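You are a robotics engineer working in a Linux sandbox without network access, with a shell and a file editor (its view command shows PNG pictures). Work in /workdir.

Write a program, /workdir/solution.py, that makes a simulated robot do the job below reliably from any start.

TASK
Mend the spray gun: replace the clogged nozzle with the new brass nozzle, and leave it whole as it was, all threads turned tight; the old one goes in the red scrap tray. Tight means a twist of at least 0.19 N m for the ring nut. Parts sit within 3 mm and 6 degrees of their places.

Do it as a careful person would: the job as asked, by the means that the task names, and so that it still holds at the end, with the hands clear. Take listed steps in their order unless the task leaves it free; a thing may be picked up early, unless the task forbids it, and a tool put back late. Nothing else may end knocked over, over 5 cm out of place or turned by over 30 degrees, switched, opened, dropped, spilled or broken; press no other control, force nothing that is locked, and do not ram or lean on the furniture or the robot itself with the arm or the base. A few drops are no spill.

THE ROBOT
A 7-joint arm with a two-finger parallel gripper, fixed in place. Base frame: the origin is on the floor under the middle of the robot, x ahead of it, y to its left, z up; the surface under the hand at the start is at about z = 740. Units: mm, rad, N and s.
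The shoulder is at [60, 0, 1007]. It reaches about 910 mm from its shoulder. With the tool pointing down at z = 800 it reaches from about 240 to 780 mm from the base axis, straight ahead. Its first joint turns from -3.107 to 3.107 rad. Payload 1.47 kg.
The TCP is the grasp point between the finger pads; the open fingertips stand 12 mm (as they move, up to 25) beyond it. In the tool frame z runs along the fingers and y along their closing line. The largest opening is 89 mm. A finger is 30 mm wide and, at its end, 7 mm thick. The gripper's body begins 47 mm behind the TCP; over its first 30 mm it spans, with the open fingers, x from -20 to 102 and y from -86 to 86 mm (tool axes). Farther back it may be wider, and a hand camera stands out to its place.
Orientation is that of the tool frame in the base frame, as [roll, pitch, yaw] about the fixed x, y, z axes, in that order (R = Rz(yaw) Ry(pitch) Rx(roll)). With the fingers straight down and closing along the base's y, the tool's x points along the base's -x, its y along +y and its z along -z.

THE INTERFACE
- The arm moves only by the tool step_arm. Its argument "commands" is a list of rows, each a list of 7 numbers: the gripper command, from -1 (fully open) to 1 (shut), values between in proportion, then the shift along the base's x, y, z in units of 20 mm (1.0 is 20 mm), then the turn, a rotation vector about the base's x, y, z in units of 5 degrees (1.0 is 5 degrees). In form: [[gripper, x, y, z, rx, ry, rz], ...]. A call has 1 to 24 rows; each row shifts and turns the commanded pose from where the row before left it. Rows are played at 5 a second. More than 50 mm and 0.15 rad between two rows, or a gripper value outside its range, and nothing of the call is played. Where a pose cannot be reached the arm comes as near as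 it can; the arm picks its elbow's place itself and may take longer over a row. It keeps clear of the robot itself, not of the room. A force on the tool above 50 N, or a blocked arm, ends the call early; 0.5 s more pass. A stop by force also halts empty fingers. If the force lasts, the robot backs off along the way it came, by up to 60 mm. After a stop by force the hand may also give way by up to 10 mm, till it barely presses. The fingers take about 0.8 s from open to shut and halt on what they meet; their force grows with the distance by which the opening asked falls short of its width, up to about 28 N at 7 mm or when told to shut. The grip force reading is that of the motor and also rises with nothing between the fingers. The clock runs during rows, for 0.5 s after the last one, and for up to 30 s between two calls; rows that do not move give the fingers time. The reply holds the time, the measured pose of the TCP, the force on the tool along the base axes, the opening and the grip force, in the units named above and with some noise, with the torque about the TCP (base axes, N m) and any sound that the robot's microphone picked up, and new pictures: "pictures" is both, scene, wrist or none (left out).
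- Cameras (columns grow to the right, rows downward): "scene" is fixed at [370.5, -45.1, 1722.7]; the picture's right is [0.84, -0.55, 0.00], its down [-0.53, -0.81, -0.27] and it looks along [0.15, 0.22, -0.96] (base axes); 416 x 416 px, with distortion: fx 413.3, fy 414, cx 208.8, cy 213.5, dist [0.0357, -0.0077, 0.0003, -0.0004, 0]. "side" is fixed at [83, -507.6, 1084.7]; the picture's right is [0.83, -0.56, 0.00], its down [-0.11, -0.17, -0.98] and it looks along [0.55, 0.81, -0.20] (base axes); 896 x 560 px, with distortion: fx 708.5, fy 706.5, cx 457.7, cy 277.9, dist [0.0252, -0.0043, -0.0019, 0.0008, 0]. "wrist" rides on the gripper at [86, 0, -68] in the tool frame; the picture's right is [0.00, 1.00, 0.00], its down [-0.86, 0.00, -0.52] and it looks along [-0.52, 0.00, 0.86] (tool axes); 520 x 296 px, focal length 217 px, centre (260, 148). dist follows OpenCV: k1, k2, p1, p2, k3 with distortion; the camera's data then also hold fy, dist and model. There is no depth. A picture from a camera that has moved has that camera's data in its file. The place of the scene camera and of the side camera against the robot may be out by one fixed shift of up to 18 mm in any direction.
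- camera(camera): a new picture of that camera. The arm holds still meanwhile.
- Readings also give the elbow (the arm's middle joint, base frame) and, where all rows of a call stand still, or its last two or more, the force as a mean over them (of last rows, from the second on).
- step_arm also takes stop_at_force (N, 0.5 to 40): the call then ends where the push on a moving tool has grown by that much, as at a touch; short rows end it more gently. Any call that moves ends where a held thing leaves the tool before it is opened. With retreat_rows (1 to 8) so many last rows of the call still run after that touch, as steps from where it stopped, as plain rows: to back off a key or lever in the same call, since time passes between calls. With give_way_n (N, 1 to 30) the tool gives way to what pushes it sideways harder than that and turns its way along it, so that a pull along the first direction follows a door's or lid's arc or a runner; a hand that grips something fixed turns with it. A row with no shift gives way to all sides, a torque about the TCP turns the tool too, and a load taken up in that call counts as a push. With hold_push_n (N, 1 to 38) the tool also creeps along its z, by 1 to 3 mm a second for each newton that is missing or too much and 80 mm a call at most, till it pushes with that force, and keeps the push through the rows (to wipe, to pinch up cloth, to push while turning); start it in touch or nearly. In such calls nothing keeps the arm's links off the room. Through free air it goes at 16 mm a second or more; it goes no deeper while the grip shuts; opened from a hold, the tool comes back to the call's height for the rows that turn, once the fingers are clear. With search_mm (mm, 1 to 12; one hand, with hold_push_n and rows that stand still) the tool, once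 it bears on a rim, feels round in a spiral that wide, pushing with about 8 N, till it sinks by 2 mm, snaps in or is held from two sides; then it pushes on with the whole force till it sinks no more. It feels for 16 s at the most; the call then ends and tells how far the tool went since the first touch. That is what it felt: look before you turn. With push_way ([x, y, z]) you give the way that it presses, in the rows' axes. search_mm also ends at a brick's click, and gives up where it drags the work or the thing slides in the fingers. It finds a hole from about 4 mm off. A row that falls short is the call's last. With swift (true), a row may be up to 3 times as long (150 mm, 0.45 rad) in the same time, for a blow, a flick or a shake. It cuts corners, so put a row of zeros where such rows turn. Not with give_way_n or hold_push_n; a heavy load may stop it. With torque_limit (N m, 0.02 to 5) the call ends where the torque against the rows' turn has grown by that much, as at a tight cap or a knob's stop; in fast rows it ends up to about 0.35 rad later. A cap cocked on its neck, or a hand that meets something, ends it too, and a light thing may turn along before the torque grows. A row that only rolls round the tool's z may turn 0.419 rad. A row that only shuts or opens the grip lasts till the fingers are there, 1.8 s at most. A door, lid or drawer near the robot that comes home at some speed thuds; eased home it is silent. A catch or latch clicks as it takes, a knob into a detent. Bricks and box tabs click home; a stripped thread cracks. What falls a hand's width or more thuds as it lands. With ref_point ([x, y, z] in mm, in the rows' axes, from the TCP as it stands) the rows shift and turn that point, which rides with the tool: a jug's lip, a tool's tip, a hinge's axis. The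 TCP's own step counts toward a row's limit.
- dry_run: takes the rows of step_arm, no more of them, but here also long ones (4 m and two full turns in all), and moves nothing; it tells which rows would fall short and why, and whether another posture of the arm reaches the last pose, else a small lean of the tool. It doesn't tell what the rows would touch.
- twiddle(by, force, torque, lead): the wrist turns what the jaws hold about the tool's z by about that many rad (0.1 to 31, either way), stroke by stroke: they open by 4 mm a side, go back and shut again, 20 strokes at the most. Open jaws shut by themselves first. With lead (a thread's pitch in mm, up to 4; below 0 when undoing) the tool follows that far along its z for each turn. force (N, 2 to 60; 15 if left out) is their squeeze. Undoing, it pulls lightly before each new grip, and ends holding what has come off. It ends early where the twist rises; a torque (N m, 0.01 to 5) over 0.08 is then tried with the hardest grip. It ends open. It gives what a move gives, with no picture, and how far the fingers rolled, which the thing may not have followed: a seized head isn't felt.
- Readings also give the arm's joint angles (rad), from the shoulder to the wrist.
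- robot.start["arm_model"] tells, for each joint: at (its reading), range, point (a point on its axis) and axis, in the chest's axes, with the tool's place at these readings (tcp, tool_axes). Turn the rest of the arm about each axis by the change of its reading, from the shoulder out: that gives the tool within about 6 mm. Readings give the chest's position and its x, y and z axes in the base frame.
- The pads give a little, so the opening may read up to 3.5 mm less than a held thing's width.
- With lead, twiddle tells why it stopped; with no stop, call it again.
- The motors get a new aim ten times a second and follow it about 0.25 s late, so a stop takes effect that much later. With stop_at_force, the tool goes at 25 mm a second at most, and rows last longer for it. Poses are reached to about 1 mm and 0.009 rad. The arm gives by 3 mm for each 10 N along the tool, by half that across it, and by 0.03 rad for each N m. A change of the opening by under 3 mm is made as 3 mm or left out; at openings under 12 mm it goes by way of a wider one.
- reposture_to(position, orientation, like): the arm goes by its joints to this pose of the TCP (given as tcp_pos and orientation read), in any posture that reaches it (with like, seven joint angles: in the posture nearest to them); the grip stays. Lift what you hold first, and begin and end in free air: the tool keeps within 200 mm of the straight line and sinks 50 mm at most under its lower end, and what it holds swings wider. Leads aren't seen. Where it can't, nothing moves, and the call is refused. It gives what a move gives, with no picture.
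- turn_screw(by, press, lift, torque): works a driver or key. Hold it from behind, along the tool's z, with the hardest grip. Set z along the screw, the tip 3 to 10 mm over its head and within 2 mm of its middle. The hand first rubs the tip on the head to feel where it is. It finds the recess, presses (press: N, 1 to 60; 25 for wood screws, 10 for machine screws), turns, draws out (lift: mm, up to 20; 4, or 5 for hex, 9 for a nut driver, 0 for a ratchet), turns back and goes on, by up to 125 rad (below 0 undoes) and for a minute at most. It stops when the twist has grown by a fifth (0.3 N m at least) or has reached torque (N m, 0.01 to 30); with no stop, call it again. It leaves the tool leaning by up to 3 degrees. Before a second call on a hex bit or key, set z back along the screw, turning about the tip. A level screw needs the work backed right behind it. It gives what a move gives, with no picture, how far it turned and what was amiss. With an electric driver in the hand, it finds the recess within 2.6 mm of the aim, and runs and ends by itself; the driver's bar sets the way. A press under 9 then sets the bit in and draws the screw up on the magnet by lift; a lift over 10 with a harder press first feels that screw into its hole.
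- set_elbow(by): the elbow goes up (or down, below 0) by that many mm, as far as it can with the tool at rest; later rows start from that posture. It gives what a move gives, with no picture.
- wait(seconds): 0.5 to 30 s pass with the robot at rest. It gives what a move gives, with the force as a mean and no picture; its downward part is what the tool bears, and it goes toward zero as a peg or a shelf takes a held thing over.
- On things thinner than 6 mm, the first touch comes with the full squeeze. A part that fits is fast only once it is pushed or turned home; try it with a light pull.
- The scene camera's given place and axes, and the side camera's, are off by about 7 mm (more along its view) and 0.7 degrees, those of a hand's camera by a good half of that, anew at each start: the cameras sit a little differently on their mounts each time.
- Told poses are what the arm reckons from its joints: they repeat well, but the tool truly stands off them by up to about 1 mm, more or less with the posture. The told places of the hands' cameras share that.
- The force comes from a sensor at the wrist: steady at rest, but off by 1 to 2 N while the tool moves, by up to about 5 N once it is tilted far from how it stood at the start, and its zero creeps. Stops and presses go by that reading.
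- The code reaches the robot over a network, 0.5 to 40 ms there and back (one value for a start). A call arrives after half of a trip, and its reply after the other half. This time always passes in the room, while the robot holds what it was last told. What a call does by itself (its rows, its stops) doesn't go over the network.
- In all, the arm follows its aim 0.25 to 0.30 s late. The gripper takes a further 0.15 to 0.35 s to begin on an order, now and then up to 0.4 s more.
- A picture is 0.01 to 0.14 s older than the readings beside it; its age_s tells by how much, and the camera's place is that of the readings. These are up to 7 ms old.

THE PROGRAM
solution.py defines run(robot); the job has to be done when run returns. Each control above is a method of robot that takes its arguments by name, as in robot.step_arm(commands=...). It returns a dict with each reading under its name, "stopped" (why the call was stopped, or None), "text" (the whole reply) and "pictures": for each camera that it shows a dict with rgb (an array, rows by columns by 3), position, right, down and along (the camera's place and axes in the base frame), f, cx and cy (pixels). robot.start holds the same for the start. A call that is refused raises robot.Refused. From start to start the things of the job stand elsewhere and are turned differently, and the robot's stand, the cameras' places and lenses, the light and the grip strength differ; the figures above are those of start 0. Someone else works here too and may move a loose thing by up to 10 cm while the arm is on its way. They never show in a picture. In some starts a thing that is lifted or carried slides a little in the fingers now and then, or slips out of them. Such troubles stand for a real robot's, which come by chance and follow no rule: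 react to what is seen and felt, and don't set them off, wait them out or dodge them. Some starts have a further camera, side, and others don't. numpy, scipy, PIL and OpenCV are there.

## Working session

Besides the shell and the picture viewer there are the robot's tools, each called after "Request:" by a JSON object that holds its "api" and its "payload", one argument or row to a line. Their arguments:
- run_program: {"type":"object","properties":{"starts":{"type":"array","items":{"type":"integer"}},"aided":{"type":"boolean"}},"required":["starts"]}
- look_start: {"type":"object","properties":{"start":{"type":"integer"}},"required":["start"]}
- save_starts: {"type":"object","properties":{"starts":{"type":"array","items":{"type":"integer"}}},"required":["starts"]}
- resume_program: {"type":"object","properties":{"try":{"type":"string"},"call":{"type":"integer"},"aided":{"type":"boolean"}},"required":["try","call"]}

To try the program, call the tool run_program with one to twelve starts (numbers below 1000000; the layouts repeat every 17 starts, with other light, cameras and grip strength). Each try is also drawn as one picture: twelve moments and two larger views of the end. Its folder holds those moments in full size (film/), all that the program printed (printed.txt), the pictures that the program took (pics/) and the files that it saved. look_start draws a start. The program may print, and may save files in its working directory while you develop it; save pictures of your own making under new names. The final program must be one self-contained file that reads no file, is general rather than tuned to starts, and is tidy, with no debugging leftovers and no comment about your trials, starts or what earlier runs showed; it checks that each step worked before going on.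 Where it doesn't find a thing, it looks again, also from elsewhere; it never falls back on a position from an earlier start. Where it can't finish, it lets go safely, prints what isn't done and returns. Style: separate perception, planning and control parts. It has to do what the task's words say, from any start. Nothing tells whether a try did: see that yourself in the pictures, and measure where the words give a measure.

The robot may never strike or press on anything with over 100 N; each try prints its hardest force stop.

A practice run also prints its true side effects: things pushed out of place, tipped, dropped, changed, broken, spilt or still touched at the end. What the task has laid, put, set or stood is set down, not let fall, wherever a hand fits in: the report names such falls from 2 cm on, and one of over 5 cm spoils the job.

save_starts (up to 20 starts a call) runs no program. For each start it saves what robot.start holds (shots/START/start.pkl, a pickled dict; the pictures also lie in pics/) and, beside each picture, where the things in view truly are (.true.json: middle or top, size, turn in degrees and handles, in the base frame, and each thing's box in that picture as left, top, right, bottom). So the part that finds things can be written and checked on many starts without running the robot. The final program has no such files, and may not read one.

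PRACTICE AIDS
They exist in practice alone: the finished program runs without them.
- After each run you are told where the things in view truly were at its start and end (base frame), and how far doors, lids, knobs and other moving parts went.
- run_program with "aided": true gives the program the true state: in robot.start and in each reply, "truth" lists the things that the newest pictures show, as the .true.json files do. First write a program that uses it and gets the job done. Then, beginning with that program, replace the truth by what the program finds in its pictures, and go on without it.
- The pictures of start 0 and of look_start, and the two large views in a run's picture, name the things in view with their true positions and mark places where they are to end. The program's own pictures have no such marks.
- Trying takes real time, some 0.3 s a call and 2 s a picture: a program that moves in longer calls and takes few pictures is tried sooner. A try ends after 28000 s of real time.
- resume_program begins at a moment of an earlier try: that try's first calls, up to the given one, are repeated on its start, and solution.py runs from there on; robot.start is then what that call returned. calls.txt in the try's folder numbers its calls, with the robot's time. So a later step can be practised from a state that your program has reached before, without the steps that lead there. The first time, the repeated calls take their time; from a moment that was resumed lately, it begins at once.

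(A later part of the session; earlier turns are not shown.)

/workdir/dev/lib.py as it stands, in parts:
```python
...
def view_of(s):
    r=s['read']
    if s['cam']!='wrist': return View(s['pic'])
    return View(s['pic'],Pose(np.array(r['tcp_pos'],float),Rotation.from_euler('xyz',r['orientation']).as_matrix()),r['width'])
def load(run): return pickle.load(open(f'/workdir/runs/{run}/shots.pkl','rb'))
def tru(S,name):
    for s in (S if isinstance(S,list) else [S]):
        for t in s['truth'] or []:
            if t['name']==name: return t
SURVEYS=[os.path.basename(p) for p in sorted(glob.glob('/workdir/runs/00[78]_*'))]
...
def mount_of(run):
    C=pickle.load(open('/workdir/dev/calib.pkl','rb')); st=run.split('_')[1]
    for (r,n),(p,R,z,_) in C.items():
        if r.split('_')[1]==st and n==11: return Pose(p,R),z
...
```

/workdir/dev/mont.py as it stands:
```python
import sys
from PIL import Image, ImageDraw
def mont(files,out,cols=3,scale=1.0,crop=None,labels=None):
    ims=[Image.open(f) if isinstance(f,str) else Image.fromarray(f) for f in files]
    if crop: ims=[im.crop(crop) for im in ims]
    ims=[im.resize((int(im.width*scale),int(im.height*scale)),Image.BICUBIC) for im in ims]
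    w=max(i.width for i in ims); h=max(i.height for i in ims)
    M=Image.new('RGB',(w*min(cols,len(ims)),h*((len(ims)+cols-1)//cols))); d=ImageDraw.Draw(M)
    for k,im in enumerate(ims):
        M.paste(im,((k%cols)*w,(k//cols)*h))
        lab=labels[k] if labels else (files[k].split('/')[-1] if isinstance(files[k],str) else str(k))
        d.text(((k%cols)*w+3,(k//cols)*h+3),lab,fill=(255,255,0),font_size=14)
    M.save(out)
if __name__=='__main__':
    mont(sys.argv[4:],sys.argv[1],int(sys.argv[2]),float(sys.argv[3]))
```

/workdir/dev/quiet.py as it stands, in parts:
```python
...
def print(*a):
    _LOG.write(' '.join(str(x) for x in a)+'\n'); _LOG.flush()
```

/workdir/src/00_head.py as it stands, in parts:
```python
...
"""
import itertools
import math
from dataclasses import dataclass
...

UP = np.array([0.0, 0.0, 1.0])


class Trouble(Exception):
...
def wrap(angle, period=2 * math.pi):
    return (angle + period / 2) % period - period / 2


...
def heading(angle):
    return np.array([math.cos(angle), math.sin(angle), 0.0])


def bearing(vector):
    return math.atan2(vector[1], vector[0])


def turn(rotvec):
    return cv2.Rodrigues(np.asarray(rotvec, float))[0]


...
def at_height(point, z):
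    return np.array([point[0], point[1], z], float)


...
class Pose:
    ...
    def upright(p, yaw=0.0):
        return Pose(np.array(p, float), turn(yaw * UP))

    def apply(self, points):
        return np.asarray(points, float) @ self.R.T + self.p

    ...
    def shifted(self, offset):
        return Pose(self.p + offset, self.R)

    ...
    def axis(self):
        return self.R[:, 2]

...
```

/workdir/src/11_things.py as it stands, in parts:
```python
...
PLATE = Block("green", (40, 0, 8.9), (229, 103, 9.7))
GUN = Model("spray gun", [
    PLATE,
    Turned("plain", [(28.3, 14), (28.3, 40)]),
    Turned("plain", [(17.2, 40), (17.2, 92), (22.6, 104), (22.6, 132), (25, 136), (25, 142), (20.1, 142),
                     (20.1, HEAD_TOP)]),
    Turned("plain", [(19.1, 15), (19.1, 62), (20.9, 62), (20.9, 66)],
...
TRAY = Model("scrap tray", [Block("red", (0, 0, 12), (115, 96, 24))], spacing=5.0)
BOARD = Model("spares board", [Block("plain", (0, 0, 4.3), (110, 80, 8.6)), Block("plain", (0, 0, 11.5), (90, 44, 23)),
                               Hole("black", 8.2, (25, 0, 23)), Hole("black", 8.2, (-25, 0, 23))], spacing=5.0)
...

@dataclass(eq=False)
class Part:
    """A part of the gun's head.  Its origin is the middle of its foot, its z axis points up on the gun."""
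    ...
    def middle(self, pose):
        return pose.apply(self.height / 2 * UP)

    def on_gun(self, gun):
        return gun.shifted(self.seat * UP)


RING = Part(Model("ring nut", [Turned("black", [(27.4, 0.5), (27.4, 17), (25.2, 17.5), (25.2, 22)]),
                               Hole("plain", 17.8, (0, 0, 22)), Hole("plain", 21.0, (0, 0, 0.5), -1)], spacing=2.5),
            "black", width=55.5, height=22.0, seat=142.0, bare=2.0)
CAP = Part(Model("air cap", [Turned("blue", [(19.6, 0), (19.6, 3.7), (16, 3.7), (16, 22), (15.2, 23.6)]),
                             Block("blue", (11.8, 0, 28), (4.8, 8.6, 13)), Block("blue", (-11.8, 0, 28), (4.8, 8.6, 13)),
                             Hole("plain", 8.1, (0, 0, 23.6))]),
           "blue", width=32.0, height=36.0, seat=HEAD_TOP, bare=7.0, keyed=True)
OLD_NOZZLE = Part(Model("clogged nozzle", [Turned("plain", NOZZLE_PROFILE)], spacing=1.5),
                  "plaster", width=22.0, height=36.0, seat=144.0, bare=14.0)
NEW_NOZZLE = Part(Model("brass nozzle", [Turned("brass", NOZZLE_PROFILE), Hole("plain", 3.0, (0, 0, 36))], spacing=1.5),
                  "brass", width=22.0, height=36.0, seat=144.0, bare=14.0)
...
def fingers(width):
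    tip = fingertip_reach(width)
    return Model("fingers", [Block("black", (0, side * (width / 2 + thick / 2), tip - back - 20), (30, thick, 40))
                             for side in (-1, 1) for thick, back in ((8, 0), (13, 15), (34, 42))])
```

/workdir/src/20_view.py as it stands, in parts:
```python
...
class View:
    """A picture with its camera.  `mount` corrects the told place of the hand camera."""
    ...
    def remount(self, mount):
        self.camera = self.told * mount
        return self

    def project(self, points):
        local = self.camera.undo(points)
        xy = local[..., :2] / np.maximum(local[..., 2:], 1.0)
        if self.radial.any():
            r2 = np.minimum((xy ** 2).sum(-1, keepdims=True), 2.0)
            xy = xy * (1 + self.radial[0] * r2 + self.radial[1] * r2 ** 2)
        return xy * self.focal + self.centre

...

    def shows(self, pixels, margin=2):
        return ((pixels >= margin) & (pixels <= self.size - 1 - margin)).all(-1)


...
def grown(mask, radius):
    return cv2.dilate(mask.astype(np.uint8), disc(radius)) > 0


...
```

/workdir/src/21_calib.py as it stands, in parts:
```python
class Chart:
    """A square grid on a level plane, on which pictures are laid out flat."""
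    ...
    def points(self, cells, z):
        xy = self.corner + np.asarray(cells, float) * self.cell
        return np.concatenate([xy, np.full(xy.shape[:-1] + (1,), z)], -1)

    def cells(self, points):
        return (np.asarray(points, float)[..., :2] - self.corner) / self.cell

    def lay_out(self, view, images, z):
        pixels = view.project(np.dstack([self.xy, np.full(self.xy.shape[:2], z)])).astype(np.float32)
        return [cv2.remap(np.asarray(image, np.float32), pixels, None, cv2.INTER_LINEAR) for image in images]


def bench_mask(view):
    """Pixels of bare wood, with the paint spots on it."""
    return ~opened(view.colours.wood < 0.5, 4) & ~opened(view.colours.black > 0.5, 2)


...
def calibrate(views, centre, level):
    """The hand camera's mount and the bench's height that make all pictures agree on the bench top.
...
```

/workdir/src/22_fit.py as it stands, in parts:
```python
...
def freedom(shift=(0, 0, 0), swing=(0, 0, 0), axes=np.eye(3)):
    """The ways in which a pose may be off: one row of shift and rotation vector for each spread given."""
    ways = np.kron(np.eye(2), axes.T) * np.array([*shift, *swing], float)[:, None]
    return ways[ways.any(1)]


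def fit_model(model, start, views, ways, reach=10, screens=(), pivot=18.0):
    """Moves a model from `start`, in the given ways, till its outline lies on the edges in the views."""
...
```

View /tmp/a.png

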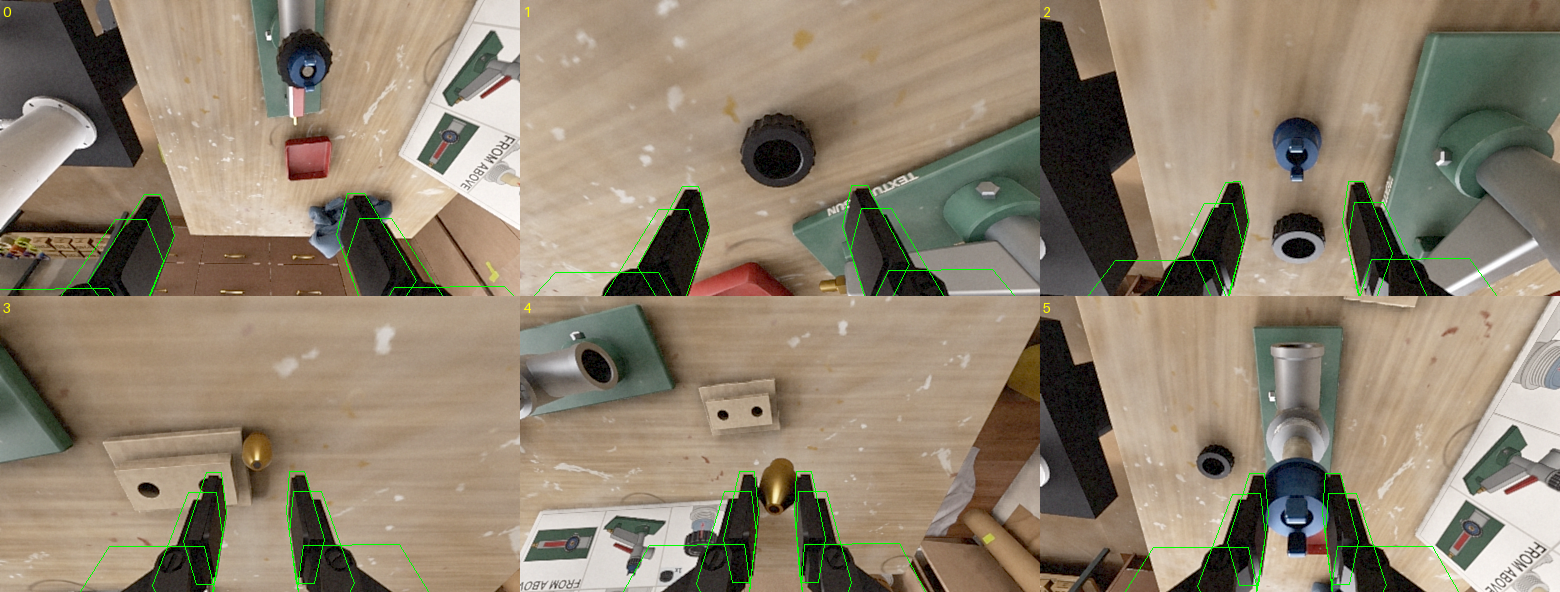

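```bash
cd /workdir && python - <<'EOF'
p='src/20_view.py'; s=open(p).read()
s=s.replace('''    def shows(self, pixels, margin=2):''','''    @functools.cached_property
    def clear(self):
        """The pixels that the robot's own fingers don't cover."""
        covered = np.zeros(self.rgb.shape[:2], np.uint8)
        for block in fingers(self.width).solids if self.tool else ():
            corners = (self.tool * block.place).apply(list(itertools.product(*zip(block.low, block.high))))
            cv2.fillConvexPoly(covered, cv2.convexHull(self.project(corners).astype(np.int32)), 1)
        return ~grown(covered, 3)

    def shows(self, pixels, margin=2):''')
open(p,'w').write(s)
p='src/00_head.py'; s=open(p).read()
s=s.replace('import itertools\n','import functools\nimport itertools\n')
s=s.replace('''UP = np.array([0.0, 0.0, 1.0])
''','''UP = np.array([0.0, 0.0, 1.0])
SHOULDER = np.array([60.0, 0.0, 1007.0])
''')
s=s.replace('''@dataclass
class Pose:''','''def azimuth(point):
    return bearing(point - SHOULDER)


def radius_of(points):
    """The distance from the arm's upright axis."""
    return np.linalg.norm(np.asarray(points)[..., :2] - SHOULDER[:2], axis=-1)


@dataclass
class Pose:''')
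open(p,'w').write(s)
p='src/11_things.py'; s=open(p).read()
s=s.replace('''    def on_gun(self, gun):
        return gun.shifted(self.seat * UP)
''','''    def on_gun(self, gun):
        return gun.shifted(self.seat * UP)

    def lowest(self, pose):
        """The height of its lowest point."""
        rims = np.vstack([self.model.solids[0].profile, [4.0, self.height]])
        return pose.p[2] + (rims[:, 1] * math.cos(pose.lean) - rims[:, 0] * math.sin(pose.lean)).min()

    def resting(self, axes, spot):
        """Its pose with these axes when it rests on `spot`, with its middle straight above that."""
        pose = Pose(spot - self.height / 2 * axes[:, 2], axes)
        return pose.shifted((spot[2] - self.lowest(pose)) * UP)
''')
open(p,'w').write(s)
EOF
cat > src/23_find.py <<'EOF'
SLIDING = freedom(shift=(8, 8, 0), swing=(0, 0, 0.1))


def colour_map(views, chart, colour, z):
    """For each cell of the level z, the share of the views that see this colour there."""
    layers = np.array([chart.lay_out(view, [getattr(view.colours, colour) * view.clear, view.clear], z)
                       for view in views])
    return layers[:, 0].sum(0) / np.maximum(layers[:, 1].sum(0), 1)


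def likely_places(views, colour, z, footprint, size, turns=1, least=0.3):
    """Poses on the level z, best first, where a footprint is filled with a colour and its surroundings are not."""
    cell = 5.0 if size > 100 else 3.0
    chart = Chart(SHOULDER + (330, 0, 0), 1600, cell)
    seen = colour_map(views, chart, colour, z)
    steps = np.arange(-(size / 2 + 30) // cell, (size / 2 + 30) // cell + 1.5) * cell
    x, y = np.meshgrid(steps - steps.mean(), steps - steps.mean())
    yaws, scores = np.arange(turns) * math.pi / turns, []
    for yaw in yaws:
        inside = footprint(x * math.cos(yaw) + y * math.sin(yaw), y * math.cos(yaw) - x * math.sin(yaw))
        around = grown(inside, round(24 / cell)) & ~grown(inside, round(11 / cell))
        scores.append(cv2.filter2D(seen, -1, inside / inside.sum() - around / around.sum()))
    best = np.max(scores, axis=0) * (radius_of(chart.xy) > 200) * (radius_of(chart.xy) < 830)
    rows, columns = np.nonzero((best > least) & (best == ndimage.maximum_filter(best, round(size / cell))))
    return [Pose.upright(chart.points((column, row), z), yaws[np.argmax([score[row, column] for score in scores])])
            for row, column in sorted(zip(rows, columns), key=lambda place: -best[place])]


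def rectangle(block):
    return lambda x, y: (abs(x) < block.high[0]) & (abs(y) < block.high[1])


def best_fit(model, starts, views, ways, least, **options):
    """The best of the fits from several starting poses, or None if even that is poor."""
    fits = [fit_model(model, start, views, ways, **options) for start in starts]
    return max((fit for fit in fits if fit.support >= least), key=lambda fit: fit.support, default=None)


def find_gun(views, level, least=0.3):
    places = likely_places(views, "green", level + 12, rectangle(PLATE), 250, turns=24, least=0.2)
    starts = [Pose.upright(at_height(place.p - PLATE.place.p[0] * heading(place.yaw + half), level), place.yaw + half)
              for place in places[:3] for half in (0, math.pi)]
    return best_fit(GUN, starts, views, SLIDING, least)


def find_tray(views, level):
    places = likely_places(views, "red", level + 14, rectangle(TRAY.solids[0]), 150, turns=18)
    starts = [Pose(at_height(place.p, level), place.R) for place in places[:3]]
    return best_fit(TRAY, starts, views, SLIDING, 0.35)


def find_board(views, level):
    """The spares board has the bench's colour, so it is found by its two holes."""
    places = likely_places(views, "black", level + 23, lambda x, y: np.hypot(abs(x) - 25, y) < 7, 66, turns=24, least=0.55)
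    starts = [Pose(at_height(place.p, level), place.R) for place in places[:4]]
    return best_fit(BOARD, starts, views, SLIDING, 0.3, reach=6)


def part_spots(part, views, level):
    """Spots on the bench where there is something of a part's colour and size."""
    radius = 0.42 * part.width
    places = likely_places(views, part.colour, level + 14, lambda x, y: np.hypot(x, y) < radius, 2.4 * radius)
    return [at_height(place.p, level) for place in places]


def find_part(part, spot, views, screens):
    """Fits a loose part near `spot` in each way in which it may have come to rest."""
    eighths = np.arange(8) * math.pi / 4
    standing = [turn(yaw * UP) for yaw in (eighths / 2 if part.keyed else [0.0])]
    lying = [turn(yaw * UP) @ turn([0, math.pi / 2, 0]) for yaw in eighths]
    flipped = [turn([0, math.pi, 0])] if part is RING else []
    if part.keyed:
        lying += [axes @ turn(math.pi / 2 * UP) for axes in lying]
    starts = [part.resting(axes, spot) for axes in standing + lying + flipped]
    ways = freedom(shift=(6, 6, 4), swing=(0.04, 0.04, 0.3))
    return best_fit(part.model, starts, views, ways, 0.3, screens=screens, pivot=part.height / 2)
EOF
cat > dev/t_find.py <<'EOF'
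from lib import *
def alltruth(s):
    T={}
    for f in glob.glob(f'/workdir/shots/{s}/pics/*.true.json'):
        J=json.load(open(f))
        for t in (J if isinstance(J,list) else J.get('things',J.get('truth'))): T[t['name']]=t
    return T
if __name__=='__main__':
  for s in range(17):
    st=pickle.load(open(f'/workdir/shots/{s}/start.pkl','rb')); t=alltruth(s)['ring nut']
    tool=Pose(np.array(st['tcp_pos'],float),Rotation.from_euler('xyz',st['orientation']).as_matrix())
    V=[View(st['pictures']['scene']),View(st['pictures']['wrist'],tool,st['width'])]
    out=[]
    for v in V:
        t0=time.time(); f=find_gun([v],740,0.0)
        out.append(None if f is None else (f.pose.p[:2]-t['centre'][:2],round(math.degrees(wrap(f.pose.yaw-math.radians(t['yaw'])))),round(f.support,2),round(f.seen,2),round(time.time()-t0,1)))
    print(s,out)
  for run in SURVEYS:
    S=load(run); m,z=mount_of(run); V=[view_of(s).remount(m) for s in S if s['cam']=='wrist']
    t0=time.time()
    g=find_gun(V[:5],z); t=tru(S,'ring nut'); o=[run,'gun',g.pose.p[:2]-t['centre'][:2],round(g.support,2)]
    f=find_tray(V[:5],z); t=tru(S,'gun scrap'); o+=['tray',f.pose.p[:2]-t['top'][:2],round(f.support,2)]
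    t=tru(S,'spares board')
    for vs in (V[:5],V[9:11]):
        f=find_board(vs,z); o+=['board',f and (f.pose.p[:2]-t['centre'][:2],round(f.support,2))]
    print(*o)
    t=tru(S,'brass nozzle'); sp=part_spots(NEW_NOZZLE,V[:5],z); o=['   spots',[(p[:2]-t['centre'][:2]).round() for p in sp]]
    sp=part_spots(NEW_NOZZLE,V[9:11],z); o+=[[(p[:2]-t['centre'][:2]).round() for p in sp]]
    f=find_part(NEW_NOZZLE,sp[0],V[9:11],()); o+=[NEW_NOZZLE.middle(f.pose)-t['centre'],round(math.degrees(f.pose.lean),1),t['tilt'],round(f.support,2),round(time.time()-t0,1)]
    print(*o)
EOF
cd dev && python t_find.py
```

```text
0 [(array([-6.2 ,  5.53]), -1, np.float64(0.48), 1.0, 0.3), (array([ 4.12, -0.1 ]), 0, np.float64(0.53), 1.0, 0.3)]
1 [(array([-6.67,  9.79]), -1, np.float64(0.52), 1.0, 0.2), (array([  1.28, -10.76]), -2, np.float64(0.48), 1.0, 0.2)]
2 [(array([10.79,  6.67]), 0, np.float64(0.51), 1.0, 0.2), (array([3.99, 6.08]), 1, np.float64(0.44), 0.76, 0.2)]
3 [(array([-9.7 , -0.62]), 1, np.float64(0.53), 1.0, 0.2), (array([3.51, 6.99]), 0, np.float64(0.55), 1.0, 0.3)]
4 [(array([  5.97, -14.61]), 0, np.float64(0.55), 1.0, 0.2), (array([7.01, 1.23]), -1, np.float64(0.46), 1.0, 0.2)]
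5 [(array([-0.06, -6.3 ]), 0, np.float64(0.57), 1.0, 0.2), (array([-3.58, -3.08]), 1, np.float64(0.56), 0.68, 0.2)]
6 [(array([-0.71, -3.98]), -1, np.float64(0.53), 1.0, 0.2), (array([0.9 , 4.96]), 0, np.float64(0.53), 0.83, 0.3)]
7 [(array([13.1 , 13.04]), 0, np.float64(0.57), 1.0, 0.3), (array([7.82, 0.85]), 0, np.float64(0.58), 1.0, 0.3)]
8 [(array([ 6.64, -9.35]), 0, np.float64(0.53), 1.0, 0.2), (array([1.66, 5.66]), 1, np.float64(0.42), 0.93, 0.2)]
9 [(array([ 1.07, 16.02]), 0, np.float64(0.54), 1.0, 0.2), (array([-0.82,  5.21]), 1, np.float64(0.46), 0.76, 0.2)]
10 [(array([ 0.72, -4.29]), -1, np.float64(0.5), 1.0, 0.3), (array([ 2.25, -5.57]), -1, np.float64(0.47), 0.99, 0.2)]
11 [(array([14.36, 11.77]), 0, np.float64(0.5), 1.0, 0.2), (array([-4.69, -0.84]), 1, np.float64(0.49), 0.82, 0.2)]
12 [(array([-4.3 , -6.25]), -1, np.float64(0.53), 1.0, 0.2), (array([-1.49,  2.09]), 1, np.float64(0.52), 0.93, 0.3)]
13 [None, (array([-1.29, -3.02]), 0, np.float64(0.53), 1.0, 0.3)]
14 [(array([ 1.4 , 11.09]), 0, np.float64(0.5), 1.0, 0.2), (array([-8.04,  2.2 ]), 0, np.float64(0.54), 1.0, 0.3)]
15 [(array([13.26,  4.82]), 0, np.float64(0.52), 1.0, 0.2), (array([1.4 , 5.16]), -1, np.float64(0.5), 0.71, 0.2)]
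16 [(array([-5.26, -6.78]), 1, np.float64(0.55), 1.0, 0.2), (array([1.29, 2.2 ]), 0, np.float64(0.54), 0.96, 0.2)]
007_start1 gun [ 0.4  -1.67] 0.45 tray [ 1.78 -0.92] 0.7 board None board (array([ 0.97, -1.71]), np.float64(0.48))
   spots [array([ 1., -1.]), array([-512.,  581.]), array([-224.,  410.]), array([-656.,  -49.]), array([-713.,  323.]), array([-455.,  632.]), array([-614.,   -7.]), array([-788.,  260.]), array([-332.,  734.]), array([-392., 1073.]), array([-578.,  881.]), array([-614.,  845.]), array([-548.,  908.]), array([-275.,  827.]), array([163., 521.]), array([ 13., 449.]), array([-11., 476.]), array([-977.,  521.]), array([259., 200.]), array([148., 392.]), array([205., 605.]), array([-629.,  761.]), array([-443., 1109.]), array([196., 263.]), array([-512.,  944.]), array([-476.,  980.]), array([-458., 1004.]), array([-638.,  821.]), array([ 28., 485.]), array([286., 227.]), array([-275.,  788.]), array([-593.,  788.]), array([-755.,  419.]), array([-809., -241.]), array([271., 272.]), array([241., 287.]), array([229., 287.]), array([-557.,  812.]), array([ 94., 416.]), array([ 94., 395.]), array([169., 437.]), array([-500.,  887.]), array([-569.,  848.]), array([220., 236.]), array([-464.,  923.]), array([-530.,  740.]), array([-596.,  923.]), array([ 52., 413.]), array([112., 446.]), array([-521., 1040.]), array([-407.,  998.]), array([211., 344.]), array([-524.,  833.])] [array([ 1., -1.]), array([ 142., -169.])] [ 0.33 -1.16 -0.4 ] 0.9 0 0.7 1.6
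007_start11 gun [ 0.84 -1.56] 0.5 tray [-0.75 -2.64] 0.77 board (array([-552.64,  192.46]), np.float64(0.34)) board (array([-0.2 , -1.96]), np.float64(0.52))
   spots [array([-1., -4.]), array([-397.,  140.]), array([-994., -976.]), array([-394.,   56.]), array([-715., -223.]), array([-748., -706.]), array([-742., -631.]), array([-1024.,  -994.]), array([-994.,  239.]), array([-700.,  203.]), array([ -154., -1087.]), array([-1024.,  -925.]), array([-325., -832.]), array([ -937., -1042.]), array([-337., -607.]), array([ -988., -1039.]), array([-1006., -1036.]), array([  -97., -1111.]), array([-457.,  224.]), array([-331., -862.]), array([ -424., -1084.]), array([-865., -976.]), array([ -109., -1081.]), array([-718., -856.]), array([-961., -868.]), array([ -937., -1000.]), array([ -895., -1048.]), array([-943., -871.]), array([ -442., -1111.]), array([-943., -310.]), array([ -403., -1099.]), array([ -385., -1081.]), array([ -877., -1030.]), array([-190.,  293.]), array([-916., -979.]), array([-817., -979.]), array([-769.,   98.]), array([-700.,  299.]), array([-898.,  176.]), array([-817., -217.]), array([-400., -106.]), array([-400., -148.]), array([-724.,   74.]), array([-859.,  233.]), array([-940., -340.]), array([-697.,  245.]), array([-775., -937.]), array([-808.,  122.]), array([-823., -169.]), array([-274.,  293.]), array([-790.,  290.]), array([-751., -331.]), array([-940., -166.])] [array([2., 5.])] [ 0.22 -1.1   0.27] 90.2 90 0.55 1.6
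008_start0 gun [0.81 0.64] 0.49 tray [0.55 0.29] 0.76 board None board (array([0.95, 0.48]), np.float64(0.55))
   spots [array([-1., -2.]), array([-295.,  325.]), array([-406.,  205.]), array([-727., -209.]), array([-721.,   25.]), array([-304.,  286.]), array([-706.,  265.]), array([-301.,  262.]), array([-310., -800.]), array([ -379., -1028.]), array([-874., -914.]), array([-727.,  112.]), array([ -169., -1022.]), array([  101., -1016.]), array([ -832., -1010.]), array([ -127., -1016.]), array([ -898., -1013.]), array([-307., -764.]), array([ -850., -1052.]), array([ -808., -1049.]), array([-928., -923.]), array([-811., -191.]), array([ -142., -1058.]), array([-754., -929.]), array([-955., -998.]), array([ -106., -1040.]), array([-724.,   70.]), array([ -775., -1013.]), array([-703., -977.]), array([ -742., -1007.]), array([ -775., -1052.]), array([-745., -359.]), array([ -181., -1049.]), array([-688., -929.]), array([-733.,  313.]), array([-700.,  337.]), array([-700.,  325.]), array([-838., -287.]), array([-775., -974.]), array([-820., -917.]), array([-121.,  316.]), array([-868.,   85.]), array([ -706., -1010.]), array([-916.,  247.]), array([-895.,  292.]), array([-826.,  184.]), array([-796., -797.]), array([-871., -983.]), array([-814., -944.])] [array([2., 1.]), array([-331.,   67.]), array([-388.,  115.])] [ 1.03 -0.02 -0.73] 0.4 0 0.7 1.8
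008_start12 gun [0.89 0.74] 0.51 tray [0.71 0.53] 0.83 board (array([-563.17,  199.9 ]), np.float64(0.32)) board (array([ 1.23, -0.32]), np.float64(0.49))
   spots [array([1., 6.]), array([-446.,  186.]), array([-320.,  318.]), array([ -437., -1032.]), array([-758.,   51.]), array([-743.,  249.]), array([-764.,   93.]), array([-767., -225.]), array([-755., -189.]), array([ -782., -1026.]), array([ -185., -1029.]), array([-1025., -1035.]), array([ -215., -1029.]), array([ -854., -1062.]), array([-857., -984.]), array([-371., -810.]), array([ -170., -1062.]), array([ -998., -1017.]), array([-917., -918.]), array([ -941., -1029.]), array([-1025.,   246.]), array([ -230., -1062.]), array([-704., -942.]), array([-1025.,   183.]), array([-905.,  126.]), array([-782., -993.]), array([ -893., -1065.]), array([-725., -939.]), array([-974., -936.]), array([-773., -816.]), array([-746., -990.]), array([-800., -942.]), array([-827., -822.]), array([-956., -297.]), array([-938., -816.]), array([-920., -816.]), array([-818., -987.]), array([-920.,  267.]), array([-749., -816.]), array([-743.,  333.]), array([-443.,  -63.]), array([-956., -816.]), array([-443.,  108.]), array([-500.,  267.]), array([-398., -564.]), array([-839., -210.]), array([-875., -375.]), array([-881., -183.]), array([-443., -105.]), array([ -851., -1032.]), array([-878.,  105.]), array([-392.,  222.]), array([-743.,  300.]), array([-485.,   18.]), array([-851., -882.]), array([-500.,  243.]), array([-488.,    6.]), array([-770.,  360.]), array([-764., -939.]), array([-863., -924.]), array([ -818., -1065.]), array([-704., -813.]), array([-773.,  333.]), array([-839., -300.])] [array([ 1., -3.]), array([-341.,   72.])] [0.84 0.23 0.88] 0.9 0 0.73 1.5
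008_start13 gun [-0.54 -2.18] 0.51 tray [ 0.58 -2.11] 0.74 board None board (array([-0.13, -1.02]), np.float64(0.54))
   spots [array([5., 1.]), array([-679., -380.]), array([-259.,  325.]), array([-682., -179.]), array([-244.,  292.]), array([-355.,  256.]), array([-682.,   76.]), array([ -88., -983.]), array([-121., -983.]), array([-577., -869.]), array([-655., -971.]), array([-724., -896.]), array([-655., -893.]), array([ -808., -1010.]), array([-790., -971.]), array([-838., -872.]), array([ -676., -1010.]), array([ -739., -1013.]), array([-622., -761.]), array([-784.,  100.]), array([-892., -884.]), array([-250., -716.]), array([-658.,  316.]), array([-919., -956.]), array([-640., -869.]), array([-247., -755.]), array([-670., -935.]), array([-754., -764.]), array([-577., -764.]), array([-247.,  247.]), array([-592., -896.]), array([-412.,  328.]), array([-538., -827.]), array([-946.,  277.]), array([-412.,  355.]), array([-784., -872.]), array([-661., -761.]), array([-673.,  154.]), array([-778.,  169.]), array([-910., -911.]), array([-574., -821.]), array([-862., -965.]), array([-688., -746.]), array([-733., -323.]), array([-745., -164.]), array([-751.,   85.]), array([-778., -926.]), array([-949., -968.]), array([-697., -866.]), array([-895.,  274.]), array([-802.,  337.]), array([-358.,    1.]), array([-361.,  -35.]), array([-766., -188.]), array([-820., -974.]), array([-658.,  370.]), array([-838., -941.]), array([-727., -188.]), array([-715., -278.]), array([-757., -827.]), array([-394.,  283.]), array([-901., -314.]), array([-799., -281.]), array([-757., -290.]), array([-787.,  256.]), array([-739., -935.]), array([-691.,  253.])] [array([-328.,   82.]), array([2., 4.]), array([-358.,  115.])] [-336.86   75.3     7.53] 89.1 90 0.57 1.8
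008_start2 gun [ 0.7  -0.52] 0.49 tray [ 1.83 -0.63] 0.73 board (array([-502.8 , -319.84]), np.float64(0.36)) board (array([ 1.16, -0.42]), np.float64(0.53))
   spots [array([0., 1.]), array([-492.,  -86.]), array([-432., -128.]), array([-474.,   34.]), array([  15., -578.]), array([-645., -368.]), array([-288., -707.]), array([-348.,  250.]), array([-591., -425.]), array([   72., -1151.]), array([ -372., -1061.]), array([ -345., -1094.]), array([-582.,  277.]), array([   -6., -1154.]), array([ -24., -542.]), array([-732.,   -8.]), array([-414.,  166.]), array([-483.,   94.]), array([ 204., -725.]), array([-291.,  277.]), array([-408.,  223.]), array([  69., -914.]), array([  180., -1049.]), array([-321., -668.]), array([-501.,   79.]), array([  186., -1097.]), array([-618.,  286.]), array([  129., -1103.]), array([ 270., -710.]), array([  243., -1001.]), array([ 177., -971.]), array([-459.,  259.]), array([-576.,  241.]), array([ 180., -986.]), array([   9., -974.]), array([  198., -1079.]), array([-753.,   34.]), array([-306.,  298.]), array([-519., -920.]), array([-489.,  280.]), array([-534.,  253.]), array([-744., -434.]), array([-462.,  136.]), array([-495.,  223.]), array([-522.,  292.]), array([-666., -551.]), array([ 243., -683.]), array([  159., -1127.]), array([-774., -434.]), array([  126., -1013.]), array([  -12., -1220.]), array([-252.,  310.]), array([-804.,   43.]), array([   81., -1082.]), array([  126., -1043.]), array([-390.,  280.]), array([-369.,  199.]), array([-564.,  -77.]), array([   54., -1100.]), array([-552.,   73.]), array([ 228., -911.]), array([-591.,  -53.]), array([  75., -512.]), array([ 243., -929.]), array([-756., -593.])] [array([ 0., -2.]), array([-423.,    4.])] [ 0.25 -0.68  0.75] 0.5 0 0.74 1.6
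008_start3 gun [0.01 0.27] 0.52 tray [0.62 0.19] 0.75 board (array([-0.13,  1.06]), np.float64(0.55)) board (array([-0.25,  0.52]), np.float64(0.5))
   spots [array([3., 4.]), array([-729., -116.]), array([-141.,  403.]), array([-318.,  334.]), array([-732.,  115.]), array([-717.,  328.]), array([-876., -848.]), array([-900., -938.]), array([-315.,  385.]), array([-414.,  265.]), array([-732.,  166.]), array([-939., -236.]), array([-936., -854.]), array([-732.,  427.]), array([-810., -860.]), array([-834., -194.]), array([-900., -737.]), array([-840., -104.]), array([-948.,  -77.]), array([-960., -938.]), array([-798., -740.]), array([-954., -197.]), array([-393., -959.]), array([-834., -305.]), array([-840.,  181.]), array([-897., -884.]), array([-141., -953.]), array([-414.,    7.]), array([-876.,  331.]), array([-732., -728.]), array([-462.,   64.]), array([-417.,  -23.]), array([-705., -860.]), array([-459.,   94.]), array([-168., -950.]), array([-771., -860.]), array([-414.,  193.]), array([-633., -863.]), array([-861., -305.]), array([-831., -743.]), array([-795., -200.]), array([-882.,  199.]), array([-930.,  223.]), array([-687., -746.]), array([-969.,  274.]), array([-801., -269.]), array([-969.,  334.]), array([-888., -905.])] [array([ 0., -2.]), array([-327.,   88.]), array([  -3., -380.]), array([-405.,  169.])] [-0.28  0.44  1.11] 4.7 7 0.73 1.8
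008_start5 gun [1.46 0.05] 0.51 tray [0.98 0.74] 0.8 board (array([-632.47,  157.23]), np.float64(0.32)) board (array([ 1.13, -0.22]), np.float64(0.54))
   spots [array([-814.,  -97.]), array([-394.,  302.]), array([-454., -745.]), array([-796., -556.]), array([-22., 353.]), array([-799., -613.]), array([-517.,  212.]), array([-268.,  521.]), array([-394., -775.]), array([-1.,  5.]), array([-832.,  287.]), array([-346.,  356.]), array([-391.,  356.]), array([-316.,  557.]), array([-115.,  350.]), array([-286.,  356.]), array([-847.,  410.]), array([-391.,  257.]), array([-301.,  467.]), array([-58., 389.]), array([-517.,  158.]), array([-340.,  521.]), array([-337.,  593.]), array([-232.,  353.]), array([-289.,  404.]), array([-94., 386.]), array([-1012.,  -115.]), array([-1015.,   -88.]), array([-529., -580.]), array([-76., 347.]), array([-307.,  515.]), array([-484., -442.]), array([-244.,  443.]), array([-832.,  335.]), array([-862.,  452.]), array([-235.,  401.]), array([-874., -244.]), array([-178.,  383.]), array([-967.,  482.]), array([-838., -133.]), array([-967.,  584.]), array([-550., -268.]), array([-853., -214.]), array([-832., -178.])] [array([2., 5.])] [ 0.99 -0.6   0.8 ] 88.3 90 0.53 1.6
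008_start6 gun [-0.12 -2.63] 0.5 tray [-0.66 -2.09] 0.79 board None board (array([ 1.09, -2.51]), np.float64(0.55))
   spots [array([-680., -209.]), array([ 1., -5.]), array([-356.,  217.]), array([-386., -743.]), array([-680.,   55.]), array([-542., -839.]), array([-680.,  133.]), array([-932., -983.]), array([-656.,  286.]), array([-935.,  163.]), array([-581., -893.]), array([ -152., -1004.]), array([ -713., -1022.]), array([ 118., -983.]), array([-641., -983.]), array([-773., -839.]), array([-833., -842.]), array([-845., -878.]), array([-422.,  313.]), array([ -782., -1022.]), array([  112., -1019.]), array([  -86., -1013.]), array([-782., -944.]), array([-635., -944.]), array([ -821., -1025.]), array([-734., -839.]), array([-362.,  157.]), array([-875.,  190.]), array([-821., -227.]), array([-875., -992.]), array([-710., -983.]), array([-620., -899.]), array([ -95., -983.]), array([-779., -989.]), array([ -677., -1022.]), array([-875., -233.]), array([-731., -899.]), array([-779., -362.]), array([-893., -926.]), array([-599., -839.]), array([-764., -899.]), array([-929.,   97.]), array([-629., -842.]), array([-710., -950.]), array([-554., -929.]), array([-659., -896.]), array([-695., -902.]), array([-362.,  -26.]), array([-677., -791.]), array([-362.,  -65.]), array([-575.,  337.]), array([ -62., -830.]), array([-755., -236.]), array([-500., -851.]), array([-893.,   85.]), array([-686., -842.]), array([-527.,  238.]), array([-842., -983.]), array([-845.,   64.]), array([-857., -359.]), array([-410.,   10.]), array([   7., -362.]), array([-407.,   55.]), array([-746., -947.]), array([-674., -947.])] [array([ 1., -2.]), array([-329.,   85.]), array([-332.,   55.]), array([-392.,   67.])] [ 0.39 -2.15 -0.82] 1.0 0 0.74 1.8
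008_start9 gun [ 0.84 -0.95] 0.49 tray [2.01 0.12] 0.84 board (array([ 0.35, -1.13]), np.float64(0.56)) board (array([ 0.51, -1.2 ]), np.float64(0.54))
   spots [array([4., 1.]), array([-503.,  223.]), array([-110.,  343.]), array([-497.,  148.]), array([-674., -896.]), array([-809., -542.]), array([-398.,  346.]), array([-1124.,  -557.]), array([-365.,  349.]), array([-818.,   46.]), array([-269.,  349.]), array([-821.,  130.]), array([-728., -944.]), array([-1124.,  -605.]), array([-812., -350.]), array([-299.,  496.]), array([-473., -737.]), array([-632.,  472.]), array([-1079.,   262.]), array([-815., -374.]), array([-872., -998.]), array([-800., -953.]), array([-1085.,   127.]), array([-425., -767.]), array([-1085.,   172.]), array([-419., -743.]), array([-713.,  589.]), array([-824.,   97.]), array([-641., -836.]), array([-233.,  427.]), array([-611.,  499.]), array([-785., -905.]), array([-164.,  379.]), array([-164.,  358.]), array([-1082.,   220.]), array([-497., -995.]), array([-1001.,    79.]), array([-296.,  448.]), array([-335.,  520.]), array([-1124.,  -650.]), array([-38., 346.]), array([-284.,  406.]), array([-800., -989.]), array([-434.,  385.]), array([-755., -905.]), array([-689.,  550.]), array([-497.,  -23.]), array([-224.,  385.]), array([-245.,  481.]), array([-1037.,   100.]), array([-971.,  100.]), array([-656., -974.])] [array([1., 4.])] [ 0.3  -0.91 -0.14] 86.8 90 0.56 1.6
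```

```bash
cd /workdir/dev && cat > t_bench.py <<'EOF'
from lib import *
ims=[]; C={}
for run in SURVEYS:
    S=load(run); V=[view_of(s) for s in S if s['cam']=='wrist'][:5]
    H=np.array(tru(S,'ring nut')['centre'],float)
    m,z,pts=calibrate(V,H,740); C[run]=(m,z,pts)
    ch=Chart(SHOULDER+(330,0,0),1600,5)
    L=np.array([ch.lay_out(v,[bench_mask(v)*v.clear,v.clear],z) for v in V])
    wood=L[:,0].sum(0)/np.maximum(L[:,1].sum(0),1)
    rgb=sum(ch.lay_out(v,[v.rgb*v.clear[...,None]],z)[0] for v in V)/np.maximum(L[:,1].sum(0),1)[...,None]
    a=np.ascontiguousarray(np.clip(rgb,0,255).astype(np.uint8)); b=np.ascontiguousarray(np.dstack([wood*255]*3).astype(np.uint8))
    for q in ch.cells(pts).round().astype(int): b[q[1],q[0]]=(255,0,0)
    cv2.polylines(a,[cv2.convexHull(ch.cells(pts).round().astype(np.int32))],True,(255,0,0))
    ims+=[a[:,60:],b[:,60:]]
pickle.dump({k:(m.p,m.R,z,p) for k,(m,z,p) in C.items()},open('calib5.pkl','wb'))
mont(ims,'/tmp/a.png',6,1.0)
EOF
python t_bench.py
```

```text
(no output)
```

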